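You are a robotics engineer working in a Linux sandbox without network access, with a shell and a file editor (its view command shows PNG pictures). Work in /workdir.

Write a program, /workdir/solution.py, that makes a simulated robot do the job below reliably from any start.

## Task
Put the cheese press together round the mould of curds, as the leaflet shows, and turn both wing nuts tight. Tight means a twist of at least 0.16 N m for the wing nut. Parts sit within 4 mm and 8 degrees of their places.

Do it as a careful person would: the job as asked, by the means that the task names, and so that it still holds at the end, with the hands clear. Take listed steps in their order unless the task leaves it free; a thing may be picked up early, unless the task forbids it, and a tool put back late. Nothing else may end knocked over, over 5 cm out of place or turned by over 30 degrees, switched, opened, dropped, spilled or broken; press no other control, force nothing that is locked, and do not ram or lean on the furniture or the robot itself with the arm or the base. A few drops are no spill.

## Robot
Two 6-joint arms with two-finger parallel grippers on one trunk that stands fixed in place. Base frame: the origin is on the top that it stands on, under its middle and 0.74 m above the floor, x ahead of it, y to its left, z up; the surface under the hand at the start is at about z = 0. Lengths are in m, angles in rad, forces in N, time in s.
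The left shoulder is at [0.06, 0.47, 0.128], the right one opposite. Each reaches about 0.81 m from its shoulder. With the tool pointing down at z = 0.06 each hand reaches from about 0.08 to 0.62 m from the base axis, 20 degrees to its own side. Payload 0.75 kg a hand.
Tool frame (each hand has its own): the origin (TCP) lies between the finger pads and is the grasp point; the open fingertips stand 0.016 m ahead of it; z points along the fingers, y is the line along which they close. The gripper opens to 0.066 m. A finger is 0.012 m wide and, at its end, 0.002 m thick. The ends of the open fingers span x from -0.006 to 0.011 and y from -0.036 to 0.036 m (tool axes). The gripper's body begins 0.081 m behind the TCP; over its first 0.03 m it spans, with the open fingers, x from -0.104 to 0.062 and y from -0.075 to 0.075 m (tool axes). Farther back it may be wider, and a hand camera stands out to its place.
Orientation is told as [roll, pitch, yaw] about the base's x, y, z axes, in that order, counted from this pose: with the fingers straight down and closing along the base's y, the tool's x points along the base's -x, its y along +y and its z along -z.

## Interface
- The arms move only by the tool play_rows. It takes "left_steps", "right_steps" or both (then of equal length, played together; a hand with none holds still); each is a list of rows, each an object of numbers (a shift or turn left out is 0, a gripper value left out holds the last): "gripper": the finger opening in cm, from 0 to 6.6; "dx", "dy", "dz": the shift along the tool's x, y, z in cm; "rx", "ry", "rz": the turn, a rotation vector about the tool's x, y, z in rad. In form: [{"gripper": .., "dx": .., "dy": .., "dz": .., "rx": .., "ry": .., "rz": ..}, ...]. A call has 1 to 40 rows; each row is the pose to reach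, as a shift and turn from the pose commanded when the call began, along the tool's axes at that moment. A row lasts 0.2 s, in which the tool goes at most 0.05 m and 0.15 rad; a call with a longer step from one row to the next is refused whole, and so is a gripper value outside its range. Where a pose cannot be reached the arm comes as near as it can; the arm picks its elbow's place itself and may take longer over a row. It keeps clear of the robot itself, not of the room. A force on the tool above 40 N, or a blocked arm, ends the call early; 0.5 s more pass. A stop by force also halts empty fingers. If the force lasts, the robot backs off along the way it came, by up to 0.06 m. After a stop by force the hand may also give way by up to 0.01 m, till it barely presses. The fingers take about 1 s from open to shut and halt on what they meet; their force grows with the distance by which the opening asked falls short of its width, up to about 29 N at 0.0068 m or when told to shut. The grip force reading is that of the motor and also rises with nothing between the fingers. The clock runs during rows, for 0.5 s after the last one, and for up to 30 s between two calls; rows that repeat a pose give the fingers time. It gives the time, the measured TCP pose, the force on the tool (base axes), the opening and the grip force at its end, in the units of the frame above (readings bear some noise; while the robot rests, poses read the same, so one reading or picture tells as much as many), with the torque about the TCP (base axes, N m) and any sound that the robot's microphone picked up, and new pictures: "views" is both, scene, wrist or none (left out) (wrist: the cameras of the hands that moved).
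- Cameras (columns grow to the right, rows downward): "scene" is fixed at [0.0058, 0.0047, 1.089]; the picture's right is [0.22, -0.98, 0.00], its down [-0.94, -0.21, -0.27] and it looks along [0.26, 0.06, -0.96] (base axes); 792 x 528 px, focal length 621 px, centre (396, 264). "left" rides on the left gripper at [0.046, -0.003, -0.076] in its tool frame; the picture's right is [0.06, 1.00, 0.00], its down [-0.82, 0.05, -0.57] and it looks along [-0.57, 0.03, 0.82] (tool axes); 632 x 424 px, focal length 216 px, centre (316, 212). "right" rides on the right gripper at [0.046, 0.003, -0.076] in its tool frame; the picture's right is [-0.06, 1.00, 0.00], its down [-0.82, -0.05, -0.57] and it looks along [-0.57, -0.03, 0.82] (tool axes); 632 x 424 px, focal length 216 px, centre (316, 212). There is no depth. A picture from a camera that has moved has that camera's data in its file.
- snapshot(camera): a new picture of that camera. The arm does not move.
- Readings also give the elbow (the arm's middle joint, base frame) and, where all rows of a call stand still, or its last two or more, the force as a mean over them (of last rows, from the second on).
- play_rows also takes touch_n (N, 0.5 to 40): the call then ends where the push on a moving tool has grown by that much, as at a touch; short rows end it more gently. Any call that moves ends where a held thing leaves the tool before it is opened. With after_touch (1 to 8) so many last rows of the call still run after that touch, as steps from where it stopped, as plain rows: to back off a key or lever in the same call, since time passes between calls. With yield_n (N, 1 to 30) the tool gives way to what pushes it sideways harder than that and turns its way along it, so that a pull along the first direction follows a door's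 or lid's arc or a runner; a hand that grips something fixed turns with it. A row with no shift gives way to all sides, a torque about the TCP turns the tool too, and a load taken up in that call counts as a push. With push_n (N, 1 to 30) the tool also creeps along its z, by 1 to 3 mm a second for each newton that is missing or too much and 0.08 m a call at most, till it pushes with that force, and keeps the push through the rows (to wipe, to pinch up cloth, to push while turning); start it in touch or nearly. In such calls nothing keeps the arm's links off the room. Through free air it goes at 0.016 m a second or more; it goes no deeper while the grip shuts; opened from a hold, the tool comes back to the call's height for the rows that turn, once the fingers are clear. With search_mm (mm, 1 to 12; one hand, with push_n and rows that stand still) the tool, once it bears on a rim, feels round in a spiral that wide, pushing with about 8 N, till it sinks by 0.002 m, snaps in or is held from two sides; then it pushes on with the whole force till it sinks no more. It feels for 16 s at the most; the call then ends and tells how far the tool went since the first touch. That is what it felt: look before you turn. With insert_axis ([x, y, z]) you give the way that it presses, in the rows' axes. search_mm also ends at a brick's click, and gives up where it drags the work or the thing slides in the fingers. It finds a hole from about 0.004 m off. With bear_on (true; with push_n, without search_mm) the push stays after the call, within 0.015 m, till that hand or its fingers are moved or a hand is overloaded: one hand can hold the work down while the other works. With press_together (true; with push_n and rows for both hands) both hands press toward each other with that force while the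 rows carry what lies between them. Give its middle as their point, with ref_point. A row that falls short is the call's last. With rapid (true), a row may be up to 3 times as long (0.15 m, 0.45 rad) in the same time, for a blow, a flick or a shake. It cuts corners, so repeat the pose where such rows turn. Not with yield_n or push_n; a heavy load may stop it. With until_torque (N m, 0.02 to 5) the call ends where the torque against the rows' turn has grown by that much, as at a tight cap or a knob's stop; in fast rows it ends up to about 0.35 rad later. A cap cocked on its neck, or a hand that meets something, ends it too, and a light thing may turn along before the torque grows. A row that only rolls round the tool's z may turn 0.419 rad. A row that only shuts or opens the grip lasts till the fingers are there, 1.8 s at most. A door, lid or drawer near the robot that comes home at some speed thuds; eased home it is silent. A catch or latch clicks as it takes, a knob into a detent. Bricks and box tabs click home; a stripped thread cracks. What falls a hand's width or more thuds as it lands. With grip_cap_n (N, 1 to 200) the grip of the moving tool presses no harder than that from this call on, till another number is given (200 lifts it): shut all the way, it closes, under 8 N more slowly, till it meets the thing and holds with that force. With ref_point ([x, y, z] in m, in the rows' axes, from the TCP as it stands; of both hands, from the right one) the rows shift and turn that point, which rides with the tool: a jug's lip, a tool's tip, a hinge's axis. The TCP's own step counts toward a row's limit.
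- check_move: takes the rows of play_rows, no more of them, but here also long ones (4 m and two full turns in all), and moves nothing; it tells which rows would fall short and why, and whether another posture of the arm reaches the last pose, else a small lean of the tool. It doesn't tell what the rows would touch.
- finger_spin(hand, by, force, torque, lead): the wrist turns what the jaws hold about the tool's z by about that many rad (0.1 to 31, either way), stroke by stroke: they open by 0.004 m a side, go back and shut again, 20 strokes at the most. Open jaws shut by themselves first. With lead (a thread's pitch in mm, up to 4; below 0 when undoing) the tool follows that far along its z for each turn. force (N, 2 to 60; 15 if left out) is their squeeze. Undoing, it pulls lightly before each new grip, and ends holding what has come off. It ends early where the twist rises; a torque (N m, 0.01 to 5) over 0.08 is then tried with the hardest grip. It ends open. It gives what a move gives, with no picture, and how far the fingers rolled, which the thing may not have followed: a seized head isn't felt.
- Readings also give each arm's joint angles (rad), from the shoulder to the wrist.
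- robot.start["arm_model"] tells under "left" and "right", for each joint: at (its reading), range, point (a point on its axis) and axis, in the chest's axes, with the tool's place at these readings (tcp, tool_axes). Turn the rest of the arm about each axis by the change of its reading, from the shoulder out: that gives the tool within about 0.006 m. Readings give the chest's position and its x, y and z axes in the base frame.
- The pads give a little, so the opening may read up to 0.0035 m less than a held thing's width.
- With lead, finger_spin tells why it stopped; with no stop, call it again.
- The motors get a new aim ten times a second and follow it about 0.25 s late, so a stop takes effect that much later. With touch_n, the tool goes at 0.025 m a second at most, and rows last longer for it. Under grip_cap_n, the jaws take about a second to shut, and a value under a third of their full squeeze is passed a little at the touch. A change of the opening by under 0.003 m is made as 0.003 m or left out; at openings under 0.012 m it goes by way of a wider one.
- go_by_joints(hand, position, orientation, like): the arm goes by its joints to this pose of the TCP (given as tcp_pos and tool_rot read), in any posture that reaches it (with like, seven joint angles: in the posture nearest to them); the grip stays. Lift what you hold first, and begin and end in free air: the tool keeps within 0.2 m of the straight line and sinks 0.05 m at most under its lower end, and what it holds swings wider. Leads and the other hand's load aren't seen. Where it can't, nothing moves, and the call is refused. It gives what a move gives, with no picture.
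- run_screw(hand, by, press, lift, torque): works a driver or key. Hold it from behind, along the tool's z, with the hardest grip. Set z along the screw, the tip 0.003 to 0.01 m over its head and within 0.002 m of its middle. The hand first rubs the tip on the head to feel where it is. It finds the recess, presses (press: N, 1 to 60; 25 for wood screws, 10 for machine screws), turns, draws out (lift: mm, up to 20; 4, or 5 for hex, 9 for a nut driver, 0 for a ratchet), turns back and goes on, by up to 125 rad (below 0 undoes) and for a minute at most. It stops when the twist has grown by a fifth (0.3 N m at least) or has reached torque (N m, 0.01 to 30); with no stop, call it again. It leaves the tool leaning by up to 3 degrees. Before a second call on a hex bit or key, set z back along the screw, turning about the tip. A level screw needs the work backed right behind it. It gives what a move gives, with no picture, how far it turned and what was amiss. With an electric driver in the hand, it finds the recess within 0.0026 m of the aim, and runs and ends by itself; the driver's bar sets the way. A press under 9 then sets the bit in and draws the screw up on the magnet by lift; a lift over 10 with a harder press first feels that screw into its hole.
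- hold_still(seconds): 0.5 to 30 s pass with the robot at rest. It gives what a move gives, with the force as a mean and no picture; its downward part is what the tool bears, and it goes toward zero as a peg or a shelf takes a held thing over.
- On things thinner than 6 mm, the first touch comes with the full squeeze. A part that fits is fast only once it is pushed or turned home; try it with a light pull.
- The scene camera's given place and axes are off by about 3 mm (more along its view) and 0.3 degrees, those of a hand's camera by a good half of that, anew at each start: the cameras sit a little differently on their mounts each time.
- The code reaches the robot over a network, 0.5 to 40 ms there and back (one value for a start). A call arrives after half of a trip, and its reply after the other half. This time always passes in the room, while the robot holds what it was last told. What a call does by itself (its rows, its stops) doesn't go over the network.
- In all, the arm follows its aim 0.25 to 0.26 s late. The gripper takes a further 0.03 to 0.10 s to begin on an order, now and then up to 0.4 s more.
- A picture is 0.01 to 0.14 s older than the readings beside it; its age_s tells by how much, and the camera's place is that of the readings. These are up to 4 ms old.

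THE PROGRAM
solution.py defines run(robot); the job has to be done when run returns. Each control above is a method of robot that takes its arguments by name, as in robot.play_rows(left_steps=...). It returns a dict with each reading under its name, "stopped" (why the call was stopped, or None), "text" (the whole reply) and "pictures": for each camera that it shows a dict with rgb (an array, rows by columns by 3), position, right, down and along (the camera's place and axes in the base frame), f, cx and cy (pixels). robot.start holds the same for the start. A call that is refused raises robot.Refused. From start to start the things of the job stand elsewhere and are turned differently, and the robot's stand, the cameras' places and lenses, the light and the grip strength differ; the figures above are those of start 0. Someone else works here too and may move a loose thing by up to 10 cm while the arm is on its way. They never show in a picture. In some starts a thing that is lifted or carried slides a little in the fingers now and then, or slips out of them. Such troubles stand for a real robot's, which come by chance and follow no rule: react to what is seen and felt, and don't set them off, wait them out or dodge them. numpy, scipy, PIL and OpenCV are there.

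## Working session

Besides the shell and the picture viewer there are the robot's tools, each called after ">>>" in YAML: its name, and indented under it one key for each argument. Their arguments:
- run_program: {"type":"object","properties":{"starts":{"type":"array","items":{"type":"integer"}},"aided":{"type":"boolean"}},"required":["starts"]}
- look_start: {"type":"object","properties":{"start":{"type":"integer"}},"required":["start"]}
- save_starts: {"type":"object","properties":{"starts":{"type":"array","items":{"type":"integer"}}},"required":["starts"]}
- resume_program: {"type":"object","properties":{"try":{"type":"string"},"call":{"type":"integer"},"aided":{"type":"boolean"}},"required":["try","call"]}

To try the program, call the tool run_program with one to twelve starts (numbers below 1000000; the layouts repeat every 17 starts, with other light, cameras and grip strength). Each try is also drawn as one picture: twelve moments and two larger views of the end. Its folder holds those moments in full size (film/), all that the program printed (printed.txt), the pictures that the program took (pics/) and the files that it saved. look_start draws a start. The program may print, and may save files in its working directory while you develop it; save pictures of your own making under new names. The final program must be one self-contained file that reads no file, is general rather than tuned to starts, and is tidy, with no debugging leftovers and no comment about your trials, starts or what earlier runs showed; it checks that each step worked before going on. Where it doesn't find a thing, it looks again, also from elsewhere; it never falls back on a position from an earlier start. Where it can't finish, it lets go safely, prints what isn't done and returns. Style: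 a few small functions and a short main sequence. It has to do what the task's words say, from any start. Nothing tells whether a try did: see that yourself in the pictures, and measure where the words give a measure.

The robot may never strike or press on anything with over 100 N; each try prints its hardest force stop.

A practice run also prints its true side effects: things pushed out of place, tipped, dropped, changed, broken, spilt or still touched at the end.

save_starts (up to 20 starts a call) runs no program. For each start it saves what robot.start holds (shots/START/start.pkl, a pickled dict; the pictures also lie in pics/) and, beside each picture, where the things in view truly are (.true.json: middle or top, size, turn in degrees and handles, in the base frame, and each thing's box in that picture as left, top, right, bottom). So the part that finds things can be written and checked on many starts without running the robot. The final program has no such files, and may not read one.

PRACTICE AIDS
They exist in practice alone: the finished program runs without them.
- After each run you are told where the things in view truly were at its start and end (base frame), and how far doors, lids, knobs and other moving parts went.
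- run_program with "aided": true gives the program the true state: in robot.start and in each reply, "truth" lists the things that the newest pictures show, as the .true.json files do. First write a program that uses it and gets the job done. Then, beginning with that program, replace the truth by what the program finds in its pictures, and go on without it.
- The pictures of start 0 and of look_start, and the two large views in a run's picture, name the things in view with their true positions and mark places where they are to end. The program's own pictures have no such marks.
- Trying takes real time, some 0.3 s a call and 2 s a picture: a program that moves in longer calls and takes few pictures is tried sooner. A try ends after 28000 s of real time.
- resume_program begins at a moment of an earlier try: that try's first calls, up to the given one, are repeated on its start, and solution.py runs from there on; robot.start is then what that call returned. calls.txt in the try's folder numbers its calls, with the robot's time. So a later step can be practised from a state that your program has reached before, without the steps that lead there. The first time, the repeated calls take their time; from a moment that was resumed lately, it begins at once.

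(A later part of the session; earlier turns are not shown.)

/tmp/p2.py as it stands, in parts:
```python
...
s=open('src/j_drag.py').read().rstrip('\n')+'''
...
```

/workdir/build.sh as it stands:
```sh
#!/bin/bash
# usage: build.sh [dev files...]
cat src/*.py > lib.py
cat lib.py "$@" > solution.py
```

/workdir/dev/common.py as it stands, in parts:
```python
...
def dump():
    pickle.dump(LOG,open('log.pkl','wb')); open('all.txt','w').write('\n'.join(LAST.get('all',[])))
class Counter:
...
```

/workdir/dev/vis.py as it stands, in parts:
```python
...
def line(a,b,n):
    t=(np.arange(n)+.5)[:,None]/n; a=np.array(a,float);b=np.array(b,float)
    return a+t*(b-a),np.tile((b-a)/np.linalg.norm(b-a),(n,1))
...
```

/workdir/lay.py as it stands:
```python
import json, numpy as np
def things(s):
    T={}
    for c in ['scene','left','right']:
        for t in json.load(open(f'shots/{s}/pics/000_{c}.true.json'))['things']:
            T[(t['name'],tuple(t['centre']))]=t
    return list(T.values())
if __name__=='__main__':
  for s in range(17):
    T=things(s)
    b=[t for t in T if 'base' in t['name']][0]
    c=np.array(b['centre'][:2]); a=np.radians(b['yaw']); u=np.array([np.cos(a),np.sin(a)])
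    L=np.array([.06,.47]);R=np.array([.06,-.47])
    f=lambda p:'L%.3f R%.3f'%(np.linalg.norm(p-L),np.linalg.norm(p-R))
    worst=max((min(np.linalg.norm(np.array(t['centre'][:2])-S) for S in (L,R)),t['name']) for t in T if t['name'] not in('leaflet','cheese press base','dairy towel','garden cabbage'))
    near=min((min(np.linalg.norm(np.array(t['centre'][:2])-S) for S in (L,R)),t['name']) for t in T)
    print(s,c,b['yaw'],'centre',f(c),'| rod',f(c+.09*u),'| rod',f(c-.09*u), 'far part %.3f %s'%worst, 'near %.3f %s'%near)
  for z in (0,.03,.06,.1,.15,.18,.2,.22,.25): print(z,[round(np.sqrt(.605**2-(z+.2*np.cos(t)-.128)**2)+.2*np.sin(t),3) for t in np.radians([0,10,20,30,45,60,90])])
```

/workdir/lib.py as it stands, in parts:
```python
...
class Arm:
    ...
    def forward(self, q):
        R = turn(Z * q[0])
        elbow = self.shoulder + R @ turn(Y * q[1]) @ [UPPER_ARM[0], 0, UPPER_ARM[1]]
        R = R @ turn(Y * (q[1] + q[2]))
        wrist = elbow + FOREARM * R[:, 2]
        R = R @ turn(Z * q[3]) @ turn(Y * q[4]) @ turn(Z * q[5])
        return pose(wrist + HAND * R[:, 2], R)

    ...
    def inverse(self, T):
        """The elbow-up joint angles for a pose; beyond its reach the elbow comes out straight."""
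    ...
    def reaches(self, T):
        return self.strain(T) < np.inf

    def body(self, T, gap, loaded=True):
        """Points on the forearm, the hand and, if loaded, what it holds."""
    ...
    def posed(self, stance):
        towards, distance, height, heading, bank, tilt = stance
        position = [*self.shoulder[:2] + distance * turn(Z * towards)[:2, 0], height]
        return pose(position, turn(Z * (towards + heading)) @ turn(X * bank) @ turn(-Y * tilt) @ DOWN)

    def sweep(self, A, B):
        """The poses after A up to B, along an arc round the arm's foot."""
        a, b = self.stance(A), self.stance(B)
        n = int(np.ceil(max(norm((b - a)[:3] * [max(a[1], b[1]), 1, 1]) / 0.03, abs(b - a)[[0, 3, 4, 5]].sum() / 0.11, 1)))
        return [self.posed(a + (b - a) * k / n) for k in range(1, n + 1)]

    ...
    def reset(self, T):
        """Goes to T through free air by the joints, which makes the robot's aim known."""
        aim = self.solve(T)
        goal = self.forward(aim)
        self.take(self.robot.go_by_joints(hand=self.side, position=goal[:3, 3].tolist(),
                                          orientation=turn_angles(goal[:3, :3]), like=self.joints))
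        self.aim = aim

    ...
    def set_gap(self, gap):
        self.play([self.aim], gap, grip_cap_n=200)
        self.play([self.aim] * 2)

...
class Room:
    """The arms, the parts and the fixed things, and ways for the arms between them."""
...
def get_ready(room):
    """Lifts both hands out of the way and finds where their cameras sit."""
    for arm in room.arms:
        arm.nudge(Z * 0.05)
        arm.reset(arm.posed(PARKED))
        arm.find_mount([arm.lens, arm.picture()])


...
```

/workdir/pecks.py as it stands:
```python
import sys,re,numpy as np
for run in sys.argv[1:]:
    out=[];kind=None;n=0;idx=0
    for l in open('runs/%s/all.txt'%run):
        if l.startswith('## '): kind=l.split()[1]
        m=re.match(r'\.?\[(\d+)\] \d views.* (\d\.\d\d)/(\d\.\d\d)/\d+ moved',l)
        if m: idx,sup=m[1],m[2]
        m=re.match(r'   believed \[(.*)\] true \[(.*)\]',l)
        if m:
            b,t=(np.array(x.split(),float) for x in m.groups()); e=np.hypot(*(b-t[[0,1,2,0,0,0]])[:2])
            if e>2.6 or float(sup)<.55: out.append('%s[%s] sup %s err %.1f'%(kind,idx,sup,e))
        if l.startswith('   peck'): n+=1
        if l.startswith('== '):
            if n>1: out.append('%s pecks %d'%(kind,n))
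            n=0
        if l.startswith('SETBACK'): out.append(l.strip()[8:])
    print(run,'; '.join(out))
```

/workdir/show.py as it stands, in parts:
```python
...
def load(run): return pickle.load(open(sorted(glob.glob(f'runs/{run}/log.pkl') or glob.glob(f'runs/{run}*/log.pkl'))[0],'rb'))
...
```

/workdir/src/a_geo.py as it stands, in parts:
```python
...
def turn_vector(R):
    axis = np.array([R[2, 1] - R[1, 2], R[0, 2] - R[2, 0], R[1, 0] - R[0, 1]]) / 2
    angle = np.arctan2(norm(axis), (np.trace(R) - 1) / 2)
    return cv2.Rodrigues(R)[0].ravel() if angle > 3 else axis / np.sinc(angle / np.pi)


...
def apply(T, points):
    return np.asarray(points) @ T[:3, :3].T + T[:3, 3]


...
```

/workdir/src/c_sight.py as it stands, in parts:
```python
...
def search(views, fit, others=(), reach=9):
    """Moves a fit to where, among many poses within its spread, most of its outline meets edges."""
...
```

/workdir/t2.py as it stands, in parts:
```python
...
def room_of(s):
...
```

>>> run_program:
  starts: [35,36,38,42,43,44,45,46,47,48,49,50]
  aided: true

```text
start 35: the program ran to its end; ended at 3223 s after 1888 calls; force stops 0; side effects: none; picture: runs/043_start35/film.png
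truly, at the start (base frame, m): cheese press base middle [0.486, -0.084, 0.1], turned 79.0 degrees; drip tray middle [0.457, 0.138, 0.007], turned 91.0 degrees; draining dish middle [0.276, 0.071, 0.011], turned -29.0 degrees; curd mould middle [0.284, -0.281, 0.035], turned -124.0 degrees; wooden follower middle [0.484, -0.296, 0.015], turned -120.0 degrees; pusher block middle [0.144, -0.302, 0.017], turned -39.0 degrees; pressure bar middle [0.229, -0.139, 0.01], turned -20.0 degrees; pressure gauge middle [0.405, 0.275, 0.036], turned -90.0 degrees; press spring middle [0.573, 0.28, 0.015], turned 46.0 degrees; brass collar middle [0.212, 0.283, 0.004], turned 25.0 degrees; press spring middle [0.466, -0.459, 0.015], turned -92.0 degrees; brass collar middle [0.276, -0.396, 0.004], turned 17.0 degrees; wing nut middle [0.297, 0.212, 0.008], turned -168.0 degrees; wing nut middle [0.364, -0.391, 0.008], turned 64.0 degrees; leaflet middle [0.694, -0.07, 0.133], turned -90.0 degrees
truly, at the end (base frame, m): cheese press base middle [0.476, -0.091, 0.1], turned 76.0 degrees; drip tray middle [0.475, -0.092, 0.037], turned 20.0 degrees; draining dish middle [0.476, -0.091, 0.044], turned -61.0 degrees; curd mould middle [0.477, -0.091, 0.073], turned -65.0 degrees; wooden follower middle [0.477, -0.09, 0.101], turned -88.0 degrees; pusher block middle [0.477, -0.091, 0.115], turned 9.0 degrees; pressure bar middle [0.475, -0.091, 0.142], turned 76.0 degrees; pressure gauge middle [0.476, -0.091, 0.166], turned -103.0 degrees; press spring middle [0.496, -0.005, 0.167], turned 82.0 degrees; brass collar middle [0.496, -0.006, 0.186], turned 120.0 degrees; press spring middle [0.454, -0.176, 0.167], turned -1.0 degrees; brass collar middle [0.454, -0.176, 0.186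], turned 136.0 degrees; wing nut middle [0.497, -0.005, 0.202], turned -179.0 degrees; wing nut middle [0.454, -0.176, 0.202], turned -8.0 degrees
Setback: the block does not lie as it did
Setback: the nut is not in the fingers as it should be
done

start 36: the program ran to its end; ended at 3546 s after 1866 calls; force stops 0; side effects: none; picture: runs/043_start36/film.png
truly, at the start (base frame, m): cheese press base middle [0.311, -0.083, 0.1], turned -89.0 degrees; drip tray middle [0.375, 0.163, 0.007], turned -90.0 degrees; draining dish middle [0.202, 0.143, 0.011], turned -75.0 degrees; curd mould middle [0.114, -0.304, 0.035], turned -169.0 degrees; wooden follower middle [0.271, -0.285, 0.015], turned -60.0 degrees; pusher block middle [0.458, -0.127, 0.017], turned -49.0 degrees; pressure bar middle [0.179, -0.066, 0.01], turned 78.0 degrees; pressure gauge middle [0.355, 0.275, 0.036], turned -90.0 degrees; press spring middle [0.418, 0.034, 0.015], turned 34.0 degrees; brass collar middle [0.214, 0.339, 0.004], turned -116.0 degrees; press spring middle [0.411, -0.255, 0.015], turned 88.0 degrees; brass collar middle [0.399, -0.388, 0.004], turned 93.0 degrees; wing nut middle [0.481, 0.003, 0.008], turned -139.0 degrees; wing nut middle [0.241, -0.435, 0.008], turned -110.0 degrees; leaflet middle [0.625, -0.062, 0.133], turned -91.0 degrees
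truly, at the end (base frame, m): cheese press base middle [0.317, -0.066, 0.1], turned -89.0 degrees; drip tray middle [0.318, -0.067, 0.037], turned -132.0 degrees; draining dish middle [0.317, -0.067, 0.044], turned -103.0 degrees; curd mould middle [0.317, -0.067, 0.073], turned -80.0 degrees; wooden follower middle [0.317, -0.068, 0.101], turned -39.0 degrees; pusher block middle [0.318, -0.068, 0.115], turned 7.0 degrees; pressure bar middle [0.318, -0.066, 0.142], turned 91.0 degrees; pressure gauge middle [0.318, -0.066, 0.166], turned -89.0 degrees; press spring middle [0.316, 0.022, 0.167], turned 91.0 degrees; brass collar middle [0.316, 0.022, 0.186], turned -29.0 degrees; press spring middle [0.32, -0.154, 0.167], turned 43.0 degrees; brass collar middle [0.32, -0.154, 0.186], turned 122.0 degrees; wing nut middle [0.315, 0.022, 0.202], turned -57.0 degrees; wing nut middle [0.32, -0.154, 0.202], turned -138.0 degrees; dairy towel middle [0.63, -0.47, 0.008], turned -82.0 degrees
Setback: the nut does not lie as it did
Setback: the right arm was at the end of its reach
Setback: the nut is not in the fingers as it should be
done

start 38: the program ran to its end; ended at 2883 s after 1712 calls; force stops 0; side effects: none; picture: runs/043_start38/film.png
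truly, at the start (base frame, m): cheese press base middle [0.377, 0.032, 0.1], turned -89.0 degrees; drip tray middle [0.502, 0.229, 0.007], turned 2.0 degrees; draining dish middle [0.289, 0.317, 0.011], turned 86.0 degrees; curd mould middle [0.308, -0.179, 0.035], turned -85.0 degrees; wooden follower middle [0.525, 0.035, 0.015], turned 82.0 degrees; pusher block middle [0.49, -0.202, 0.017], turned -107.0 degrees; pressure bar middle [0.255, 0.089, 0.01], turned -87.0 degrees; pressure gauge middle [0.405, 0.375, 0.036], turned -90.0 degrees; press spring middle [0.285, 0.458, 0.015], turned 81.0 degrees; brass collar middle [0.165, 0.041, 0.004], turned -114.0 degrees; press spring middle [0.246, -0.357, 0.015], turned -89.0 degrees; brass collar middle [0.348, -0.311, 0.004], turned 37.0 degrees; wing nut middle [0.19, 0.361, 0.008], turned 162.0 degrees; wing nut middle [0.101, -0.064, 0.008], turned -57.0 degrees; leaflet middle [0.693, -0.017, 0.133], turned -89.0 degrees
truly, at the end (base frame, m): cheese press base middle [0.368, 0.02, 0.1], turned -94.0 degrees; drip tray middle [0.368, 0.02, 0.037], turned 13.0 degrees; draining dish middle [0.368, 0.019, 0.044], turned -24.0 degrees; curd mould middle [0.368, 0.02, 0.073], turned -26.0 degrees; wooden follower middle [0.368, 0.02, 0.101], turned 157.0 degrees; pusher block middle [0.368, 0.02, 0.115], turned -126.0 degrees; pressure bar middle [0.367, 0.02, 0.142], turned -94.0 degrees; pressure gauge middle [0.367, 0.02, 0.166], turned -93.0 degrees; press spring middle [0.372, 0.108, 0.167], turned -60.0 degrees; brass collar middle [0.373, 0.107, 0.186], turned -91.0 degrees; press spring middle [0.361, -0.068, 0.167], turned -159.0 degrees; brass collar middle [0.362, -0.068, 0.186], turned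 -21.0 degrees; wing nut middle [0.373, 0.108, 0.202], turned 151.0 degrees; wing nut middle [0.362, -0.067, 0.202], turned -116.0 degrees
Setback: the block does not lie as it did
done

start 42: the program ran to its end; ended at 2249 s after 1053 calls; force stops 0; side effects: none; picture: runs/043_start42/film.png
truly, at the start (base frame, m): cheese press base middle [0.326, -0.056, 0.1], turned 171.0 degrees; drip tray middle [0.449, 0.131, 0.007], turned -104.0 degrees; draining dish middle [0.282, 0.133, 0.011], turned -72.0 degrees; curd mould middle [0.281, -0.317, 0.035], turned -81.0 degrees; wooden follower middle [0.428, -0.238, 0.015], turned 2.0 degrees; pusher block middle [0.08, -0.286, 0.017], turned 102.0 degrees; pressure bar middle [0.162, -0.074, 0.01], turned -90.0 degrees; pressure gauge middle [0.355, 0.275, 0.036], turned -90.0 degrees; press spring middle [0.089, 0.231, 0.015], turned -39.0 degrees; brass collar middle [0.1, 0.275, 0.004], turned -11.0 degrees; press spring middle [0.372, -0.468, 0.015], turned 125.0 degrees; brass collar middle [0.084, -0.04, 0.004], turned -153.0 degrees; wing nut middle [0.174, 0.113, 0.008], turned 139.0 degrees; wing nut middle [0.187, -0.42, 0.008], turned 12.0 degrees; leaflet middle [0.644, -0.071, 0.133], turned -89.0 degrees
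truly, at the end (base frame, m): cheese press base middle [0.302, -0.078, 0.1], turned 156.0 degrees; drip tray middle [0.302, -0.078, 0.037], turned -113.0 degrees; draining dish middle [0.303, -0.077, 0.044], turned -23.0 degrees; curd mould middle [0.304, -0.077, 0.073], turned -166.0 degrees; wooden follower middle [0.303, -0.076, 0.101], turned -28.0 degrees; pusher block middle [0.303, -0.077, 0.115], turned 17.0 degrees; pressure bar middle [0.303, -0.077, 0.142], turned 156.0 degrees; pressure gauge middle [0.303, -0.077, 0.166], turned 156.0 degrees; press spring middle [0.222, -0.042, 0.167], turned 59.0 degrees; brass collar middle [0.222, -0.042, 0.186], turned 56.0 degrees; press spring middle [0.383, -0.112, 0.167], turned -125.0 degrees; brass collar middle [0.383, -0.113, 0.186], turned 142.0 degrees; wing nut middle [0.221, -0.043, 0.209], turned 112.0 degrees; wing nut middle [0.187, -0.42, 0.008], turned 12.0 degrees; dairy towel middle [0.63, -0.47, 0.008], turned -82.0 degrees
Setback: the right arm was stopped in row 4 (right hand): the held thing left the tool; the commanded pose is now the measured one
Setback: the right arm was at the end of its reach
Setback: the right arm was at the end of its reach
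Setback: the right arm was at the end of its reach
Setback: the right arm was at the end of its reach
Setback: the right arm was at the end of its reach
Setback: the right arm was at the end of its reach
Setback: the right arm was at the end of its reach
Setback: the right arm was at the end of its reach
NOT DONE start the wing nuts

start 43: the program ran to its end; ended at 3041 s after 1772 calls; force stops 0; side effects: none; picture: runs/043_start43/film.png
truly, at the start (base frame, m): cheese press base middle [0.436, -0.061, 0.1], turned 12.0 degrees; drip tray middle [0.384, 0.138, 0.007], turned 45.0 degrees; draining dish middle [0.149, 0.072, 0.011], turned -69.0 degrees; curd mould middle [0.076, -0.185, 0.035], turned 90.0 degrees; wooden follower middle [0.498, -0.26, 0.015], turned 162.0 degrees; pusher block middle [0.323, -0.512, 0.017], turned 144.0 degrees; pressure bar middle [0.263, -0.162, 0.01], turned -95.0 degrees; pressure gauge middle [0.405, 0.275, 0.036], turned -90.0 degrees; press spring middle [0.185, 0.296, 0.015], turned -139.0 degrees; brass collar middle [0.298, 0.364, 0.004], turned 84.0 degrees; press spring middle [0.385, -0.311, 0.015], turned 90.0 degrees; brass collar middle [0.247, -0.374, 0.004], turned -123.0 degrees; wing nut middle [0.449, 0.294, 0.008], turned -122.0 degrees; wing nut middle [0.181, -0.335, 0.008], turned 17.0 degrees; leaflet middle [0.689, -0.103, 0.133], turned -88.0 degrees
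truly, at the end (base frame, m): cheese press base middle [0.405, -0.062, 0.1], turned 14.0 degrees; drip tray middle [0.406, -0.062, 0.037], turned 141.0 degrees; draining dish middle [0.405, -0.061, 0.044], turned -120.0 degrees; curd mould middle [0.405, -0.062, 0.073], turned -8.0 degrees; wooden follower middle [0.404, -0.063, 0.101], turned 151.0 degrees; pusher block middle [0.404, -0.063, 0.115], turned -105.0 degrees; pressure bar middle [0.405, -0.062, 0.142], turned -166.0 degrees; pressure gauge middle [0.405, -0.062, 0.166], turned -168.0 degrees; press spring middle [0.49, -0.042, 0.167], turned 108.0 degrees; brass collar middle [0.319, -0.083, 0.186], turned 134.0 degrees; brass collar middle [0.49, -0.041, 0.186], turned 10.0 degrees; wing nut middle [0.49, -0.041, 0.202], turned -136.0 degrees; wing nut middle [0.319, -0.083, 0.202], turned -122.0 degrees
Setback: the bar does not lie as it did
done

start 44: the program ran to its end; ended at 2958 s after 1673 calls; force stops 0; side effects: none; picture: runs/043_start44/film.png
truly, at the start (base frame, m): cheese press base middle [0.392, 0.048, 0.1], turned -4.0 degrees; drip tray middle [0.438, 0.239, 0.007], turned 7.0 degrees; draining dish middle [0.244, 0.268, 0.011], turned -84.0 degrees; curd mould middle [0.34, -0.224, 0.035], turned 151.0 degrees; wooden follower middle [0.491, -0.192, 0.015], turned -114.0 degrees; pusher block middle [0.469, -0.383, 0.017], turned -162.0 degrees; pressure bar middle [0.195, 0.027, 0.01], turned -86.0 degrees; pressure gauge middle [0.405, 0.375, 0.036], turned -90.0 degrees; press spring middle [0.277, 0.368, 0.015], turned 50.0 degrees; brass collar middle [0.471, 0.432, 0.004], turned 80.0 degrees; press spring middle [0.385, -0.119,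 0.015], turned 14.0 degrees; wing nut middle [0.086, 0.246, 0.008], turned -106.0 degrees; wing nut middle [0.092, -0.225, 0.008], turned -100.0 degrees; leaflet middle [0.67, 0.046, 0.133], turned -90.0 degrees
truly, at the end (base frame, m): cheese press base middle [0.373, 0.039, 0.1], turned 9.0 degrees; drip tray middle [0.374, 0.039, 0.037], turned 31.0 degrees; draining dish middle [0.374, 0.04, 0.044], turned 14.0 degrees; curd mould middle [0.373, 0.04, 0.073], turned 116.0 degrees; wooden follower middle [0.372, 0.04, 0.101], turned -104.0 degrees; pusher block middle [0.372, 0.04, 0.115], turned -142.0 degrees; pressure bar middle [0.372, 0.039, 0.142], turned 9.0 degrees; pressure gauge middle [0.372, 0.039, 0.166], turned -171.0 degrees; press spring middle [0.459, 0.052, 0.167], turned -55.0 degrees; brass collar middle [0.459, 0.053, 0.186], turned 124.0 degrees; brass collar middle [0.285, 0.026, 0.186], turned -90.0 degrees; wing nut middle [0.286, 0.026, 0.202], turned -25.0 degrees; wing nut middle [0.46, 0.053, 0.202], turned -19.0 degrees
Setback: the collar does not lie as it did
done

start 45: the program ran to its end; ended at 2979 s after 1735 calls; force stops 0; side effects: none; picture: runs/043_start45/film.png
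truly, at the start (base frame, m): cheese press base middle [0.423, -0.028, 0.1], turned 40.0 degrees; drip tray middle [0.438, 0.186, 0.007], turned -173.0 degrees; draining dish middle [0.265, 0.218, 0.011], turned -84.0 degrees; curd mould middle [0.32, -0.437, 0.035], turned 164.0 degrees; wooden follower middle [0.482, -0.238, 0.015], turned -2.0 degrees; pusher block middle [0.228, -0.228, 0.017], turned -97.0 degrees; pressure bar middle [0.248, -0.068, 0.01], turned -94.0 degrees; pressure gauge middle [0.405, 0.325, 0.036], turned -90.0 degrees; press spring middle [0.419, 0.404, 0.015], turned 22.0 degrees; brass collar middle [0.188, 0.094, 0.004], turned -9.0 degrees; press spring middle [0.434, -0.341, 0.015], turned 164.0 degrees; brass collar middle [0.092, -0.19, 0.004], turned 180.0 degrees; wing nut middle [0.161, -0.033, 0.008], turned 148.0 degrees; wing nut middle [0.119, -0.301, 0.008], turned 43.0 degrees; leaflet middle [0.693, -0.002, 0.133], turned -90.0 degrees
truly, at the end (base frame, m): cheese press base middle [0.414, -0.022, 0.1], turned 48.0 degrees; drip tray middle [0.413, -0.021, 0.037], turned 116.0 degrees; draining dish middle [0.414, -0.022, 0.044], turned 10.0 degrees; curd mould middle [0.414, -0.021, 0.073], turned 152.0 degrees; wooden follower middle [0.415, -0.021, 0.101], turned 45.0 degrees; pusher block middle [0.415, -0.021, 0.115], turned -139.0 degrees; pressure bar middle [0.414, -0.021, 0.142], turned -132.0 degrees; pressure gauge middle [0.414, -0.021, 0.166], turned -132.0 degrees; press spring middle [0.473, 0.044, 0.167], turned 67.0 degrees; brass collar middle [0.355, -0.087, 0.186], turned -34.0 degrees; press spring middle [0.355, -0.087, 0.167], turned -163.0 degrees; brass collar middle [0.473, 0.044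, 0.186], turned -112.0 degrees; wing nut middle [0.473, 0.043, 0.202], turned 92.0 degrees; wing nut middle [0.355, -0.088, 0.202], turned -173.0 degrees
Setback: the dish does not lie as it did
done

start 46: the program ran to its end; ended at 3099 s after 1735 calls; force stops 0; side effects: none; picture: runs/043_start46/film.png
truly, at the start (base frame, m): cheese press base middle [0.415, 0.076, 0.1], turned 175.0 degrees; drip tray middle [0.461, 0.294, 0.007], turned 41.0 degrees; draining dish middle [0.288, 0.29, 0.011], turned -86.0 degrees; curd mould middle [0.211, -0.146, 0.035], turned -2.0 degrees; wooden follower middle [0.429, -0.089, 0.015], turned 19.0 degrees; pusher block middle [0.422, -0.354, 0.017], turned -40.0 degrees; pressure bar middle [0.202, 0.09, 0.01], turned 73.0 degrees; pressure gauge middle [0.405, 0.425, 0.036], turned -90.0 degrees; press spring middle [0.199, 0.304, 0.015], turned 99.0 degrees; brass collar middle [0.264, 0.445, 0.004], turned -142.0 degrees; press spring middle [0.073, -0.135, 0.015], turned -155.0 degrees; brass collar middle [0.074, 0.028, 0.004], turned -8.0 degrees; wing nut middle [0.434, 0.546, 0.008], turned 28.0 degrees; wing nut middle [0.152, -0.274, 0.008], turned -59.0 degrees; dairy towel middle [0.68, -0.32, 0.008], turned -82.0 degrees; garden cabbage middle [0.67, -0.78, 0.068], turned -90.0 degrees
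truly, at the end (base frame, m): cheese press base middle [0.398, 0.08, 0.1], turned 167.0 degrees; drip tray middle [0.399, 0.079, 0.037], turned 57.0 degrees; draining dish middle [0.398, 0.079, 0.044], turned -3.0 degrees; curd mould middle [0.398, 0.079, 0.073], turned -10.0 degrees; wooden follower middle [0.397, 0.079, 0.101], turned -5.0 degrees; pusher block middle [0.397, 0.08, 0.115], turned -83.0 degrees; pressure bar middle [0.397, 0.08, 0.142], turned -13.0 degrees; pressure gauge middle [0.397, 0.08, 0.166], turned -12.0 degrees; press spring middle [0.311, 0.1, 0.167], turned -13.0 degrees; brass collar middle [0.312, 0.1, 0.186], turned 50.0 degrees; press spring middle [0.483, 0.061, 0.167], turned -76.0 degrees; brass collar middle [0.483, 0.06, 0.186], turned 107.0 degrees; wing nut middle [0.312, 0.099, 0.202], turned -39.0 degrees; wing nut middle [0.484, 0.06, 0.202], turned -21.0 degrees
Setback: the block does not lie as it did
Setback: the block does not lie as it did
done

start 47: the program ran to its end; ended at 3121 s after 1811 calls; force stops 0; side effects: none; picture: runs/043_start47/film.png
truly, at the start (base frame, m): cheese press base middle [0.232, 0.035, 0.1], turned -92.0 degrees; drip tray middle [0.34, 0.264, 0.007], turned -81.0 degrees; draining dish middle [0.325, 0.507, 0.011], turned -119.0 degrees; curd mould middle [0.219, -0.18, 0.035], turned -62.0 degrees; wooden follower middle [0.405, -0.248, 0.015], turned -94.0 degrees; pusher block middle [-0.025, -0.196, 0.017], turned -179.0 degrees; pressure bar middle [0.116, 0.055, 0.01], turned -91.0 degrees; pressure gauge middle [0.305, 0.375, 0.036], turned -90.0 degrees; press spring middle [0.35, 0.065, 0.015], turned 24.0 degrees; brass collar middle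 [0.073, 0.232, 0.004], turned 52.0 degrees; press spring middle [0.176, -0.297, 0.015], turned 87.0 degrees; brass collar middle [0.373, -0.383, 0.004], turned 128.0 degrees; wing nut middle [0.117, 0.324, 0.008], turned -165.0 degrees; wing nut middle [0.253, -0.334, 0.008], turned 48.0 degrees; leaflet middle [0.566, 0.048, 0.133], turned -84.0 degrees
truly, at the end (base frame, m): cheese press base middle [0.231, 0.036, 0.1], turned -91.0 degrees; drip tray middle [0.231, 0.036, 0.037], turned -159.0 degrees; draining dish middle [0.231, 0.036, 0.044], turned 80.0 degrees; curd mould middle [0.231, 0.036, 0.073], turned -66.0 degrees; wooden follower middle [0.232, 0.036, 0.101], turned -37.0 degrees; pusher block middle [0.232, 0.035, 0.115], turned 75.0 degrees; pressure bar middle [0.231, 0.037, 0.142], turned -91.0 degrees; pressure gauge middle [0.23, 0.037, 0.166], turned -91.0 degrees; press spring middle [0.232, 0.125, 0.167], turned 88.0 degrees; brass collar middle [0.232, 0.124, 0.186], turned 71.0 degrees; press spring middle [0.229, -0.051, 0.167], turned -153.0 degrees; brass collar middle [0.229, -0.052, 0.186], turned -126.0 degrees; wing nut middle [0.232, 0.124, 0.202], turned -83.0 degrees; wing nut middle [0.229, -0.052, 0.202], turned 64.0 degrees; dairy towel middle [0.58, -0.37, 0.008], turned -82.0 degrees
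Setback: the press does not show where it should be
done

start 48: the program ran to its end; ended at 3337 s after 1893 calls; force stops 0; side effects: none; picture: runs/043_start48/film.png
truly, at the start (base frame, m): cheese press base middle [0.205, 0.041, 0.1], turned -97.0 degrees; drip tray middle [0.373, 0.204, 0.007], turned -91.0 degrees; draining dish middle [0.202, 0.266, 0.011], turned -88.0 degrees; curd mould middle [0.146, -0.204, 0.035], turned -7.0 degrees; wooden follower middle [0.308, -0.406, 0.015], turned -114.0 degrees; pusher block middle [0.315, -0.169, 0.017], turned -9.0 degrees; pressure bar middle [0.339, -0.002, 0.01], turned -83.0 degrees; pressure gauge middle [0.305, 0.375, 0.036], turned -90.0 degrees; press spring middle [0.061, 0.053, 0.015], turned 67.0 degrees; brass collar middle [-0.001, 0.223, 0.004], turned 152.0 degrees; press spring middle [0.058, -0.172, 0.015], turned -69.0 degrees; brass collar middle [0.006, -0.127, 0.004], turned -168.0 degrees; wing nut middle [0.096, 0.22, 0.008], turned 95.0 degrees; leaflet middle [0.593, -0.007, 0.133], turned -90.0 degrees
truly, at the end (base frame, m): cheese press base middle [0.211, 0.039, 0.1], turned -100.0 degrees; drip tray middle [0.212, 0.039, 0.037], turned -171.0 degrees; draining dish middle [0.211, 0.04, 0.044], turned -92.0 degrees; curd mould middle [0.212, 0.039, 0.073], turned 44.0 degrees; wooden follower middle [0.212, 0.04, 0.101], turned -94.0 degrees; pusher block middle [0.212, 0.04, 0.115], turned 11.0 degrees; pressure bar middle [0.212, 0.039, 0.142], turned -100.0 degrees; pressure gauge middle [0.211, 0.039, 0.166], turned -100.0 degrees; press spring middle [0.227, 0.126, 0.167], turned 10.0 degrees; brass collar middle [0.226, 0.126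, 0.186], turned -176.0 degrees; press spring middle [0.197, -0.047, 0.167], turned -130.0 degrees; brass collar middle [0.196, -0.048, 0.186], turned -149.0 degrees; wing nut middle [0.226, 0.126, 0.202], turned 110.0 degrees; wing nut middle [0.196, -0.048, 0.202], turned -109.0 degrees; dairy towel middle [0.58, -0.37, 0.008], turned -82.0 degrees
Setback: the tray does not lie as it did
Setback: the right arm was stopped in row 8 (right hand): the held thing left the tool; the commanded pose is now the measured one
Setback: the press does not show where it should be
Setback: the press does not show where it should be
Setback: the press does not show where it should be
done

start 49: the program ran to its end; ended at 2461 s after 1012 calls; force stops 0; side effects: none; picture: runs/043_start49/film.png
truly, at the start (base frame, m): cheese press base middle [0.379, 0.015, 0.1], turned -95.0 degrees; drip tray middle [0.548, 0.365, 0.007], turned 155.0 degrees; draining dish middle [0.245, 0.245, 0.011], turned 2.0 degrees; curd mould middle [0.262, -0.251, 0.035], turned -100.0 degrees; wooden follower middle [0.418, -0.179, 0.015], turned -81.0 degrees; pusher block middle [0.383, -0.299, 0.017], turned -168.0 degrees; pressure bar middle [0.168, 0.002, 0.01], turned 107.0 degrees; pressure gauge middle [0.405, 0.375, 0.036], turned -90.0 degrees; press spring middle [0.332, 0.432, 0.015], turned 24.0 degrees; brass collar middle [0.363, 0.195, 0.004], turned -82.0 degrees; press spring middle [0.069, -0.132, 0.015], turned -52.0 degrees; brass collar middle [0.486, -0.391, 0.004], turned -27.0 degrees; wing nut middle [0.499, 0.181, 0.008], turned 160.0 degrees; wing nut middle [0.076, -0.072, 0.008], turned 63.0 degrees; leaflet middle [0.658, 0.027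, 0.133], turned -91.0 degrees
truly, at the end (base frame, m): cheese press base middle [0.381, 0.017, 0.1], turned -94.0 degrees; drip tray middle [0.382, 0.017, 0.037], turned -176.0 degrees; draining dish middle [0.383, 0.018, 0.044], turned -81.0 degrees; curd mould middle [0.382, 0.018, 0.073], turned -26.0 degrees; wooden follower middle [0.382, 0.018, 0.101], turned -86.0 degrees; pusher block middle [0.381, 0.017, 0.115], turned -142.0 degrees; pressure bar middle [0.382, 0.018, 0.142], turned 86.0 degrees; pressure gauge middle [0.382, 0.017, 0.166], turned -94.0 degrees; press spring middle [0.387, 0.106, 0.167], turned -97.0 degrees; brass collar middle [0.387, 0.105, 0.186], turned -122.0 degrees; press spring middle [0.376, -0.07, 0.167], turned -161.0 degrees; brass collar middle [0.375, -0.07, 0.186], turned 30.0 degrees; wing nut middle [0.387, 0.105, 0.209], turned 157.0 degrees; wing nut middle [0.076, -0.072, 0.008], turned 63.0 degrees
Setback: the gauge does not lie as it did
Setback: no way is found to bring the nut to its place
Setback: no way is found to bring the nut to its place
Setback: no way is found to bring the nut to its place
Setback: no way is found to bring the nut to its place
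Setback: no way is found to bring the nut to its place
Setback: no way is found to bring the nut to its place
Setback: no way is found to bring the nut to its place
Setback: no way is found to bring the nut to its place
NOT DONE start the wing nuts

start 50: the program ran to its end; ended at 2882 s after 1706 calls; force stops 0; side effects: none; picture: runs/043_start50/film.png
truly, at the start (base frame, m): cheese press base middle [0.325, -0.003, 0.1], turned -91.0 degrees; drip tray middle [0.469, 0.219, 0.007], turned -78.0 degrees; draining dish middle [0.259, 0.192, 0.011], turned -96.0 degrees; curd mould middle [0.494, -0.042, 0.035], turned -14.0 degrees; wooden follower middle [0.442, -0.249, 0.015], turned -79.0 degrees; pusher block middle [0.218, -0.293, 0.017], turned 161.0 degrees; pressure bar middle [0.196, -0.007, 0.01], turned 94.0 degrees; pressure gauge middle [0.405, 0.325, 0.036], turned -90.0 degrees; press spring middle [0.135, 0.121, 0.015], turned -107.0 degrees; brass collar middle [0.156, 0.29, 0.004], turned -57.0 degrees; press spring middle [0.075, -0.056, 0.015], turned 171.0 degrees; brass collar middle [0.032, -0.276, 0.004], turned -58.0 degrees; wing nut middle [0.265, 0.324, 0.008], turned 130.0 degrees; wing nut middle [0.11, -0.107, 0.008], turned 115.0 degrees; leaflet middle [0.685, -0.054, 0.133], turned -92.0 degrees
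truly, at the end (base frame, m): cheese press base middle [0.326, 0.0, 0.1], turned -89.0 degrees; drip tray middle [0.326, 0.001, 0.037], turned -121.0 degrees; draining dish middle [0.326, 0.0, 0.044], turned -128.0 degrees; curd mould middle [0.326, 0.0, 0.073], turned -58.0 degrees; wooden follower middle [0.326, 0.0, 0.101], turned -50.0 degrees; pusher block middle [0.326, 0.001, 0.115], turned 99.0 degrees; pressure bar middle [0.326, 0.0, 0.142], turned 92.0 degrees; pressure gauge middle [0.326, 0.0, 0.166], turned -89.0 degrees; press spring middle [0.323, 0.088, 0.167], turned -92.0 degrees; brass collar middle [0.323, 0.088, 0.186], turned -161.0 degrees; press spring middle [0.329, -0.087, 0.167], turned 122.0 degrees; brass collar middle [0.329, -0.088, 0.186], turned 35.0 degrees; wing nut middle [0.324, 0.088, 0.202], turned 128.0 degrees; wing nut middle [0.328, -0.088, 0.202], turned 83.0 degrees
done
```

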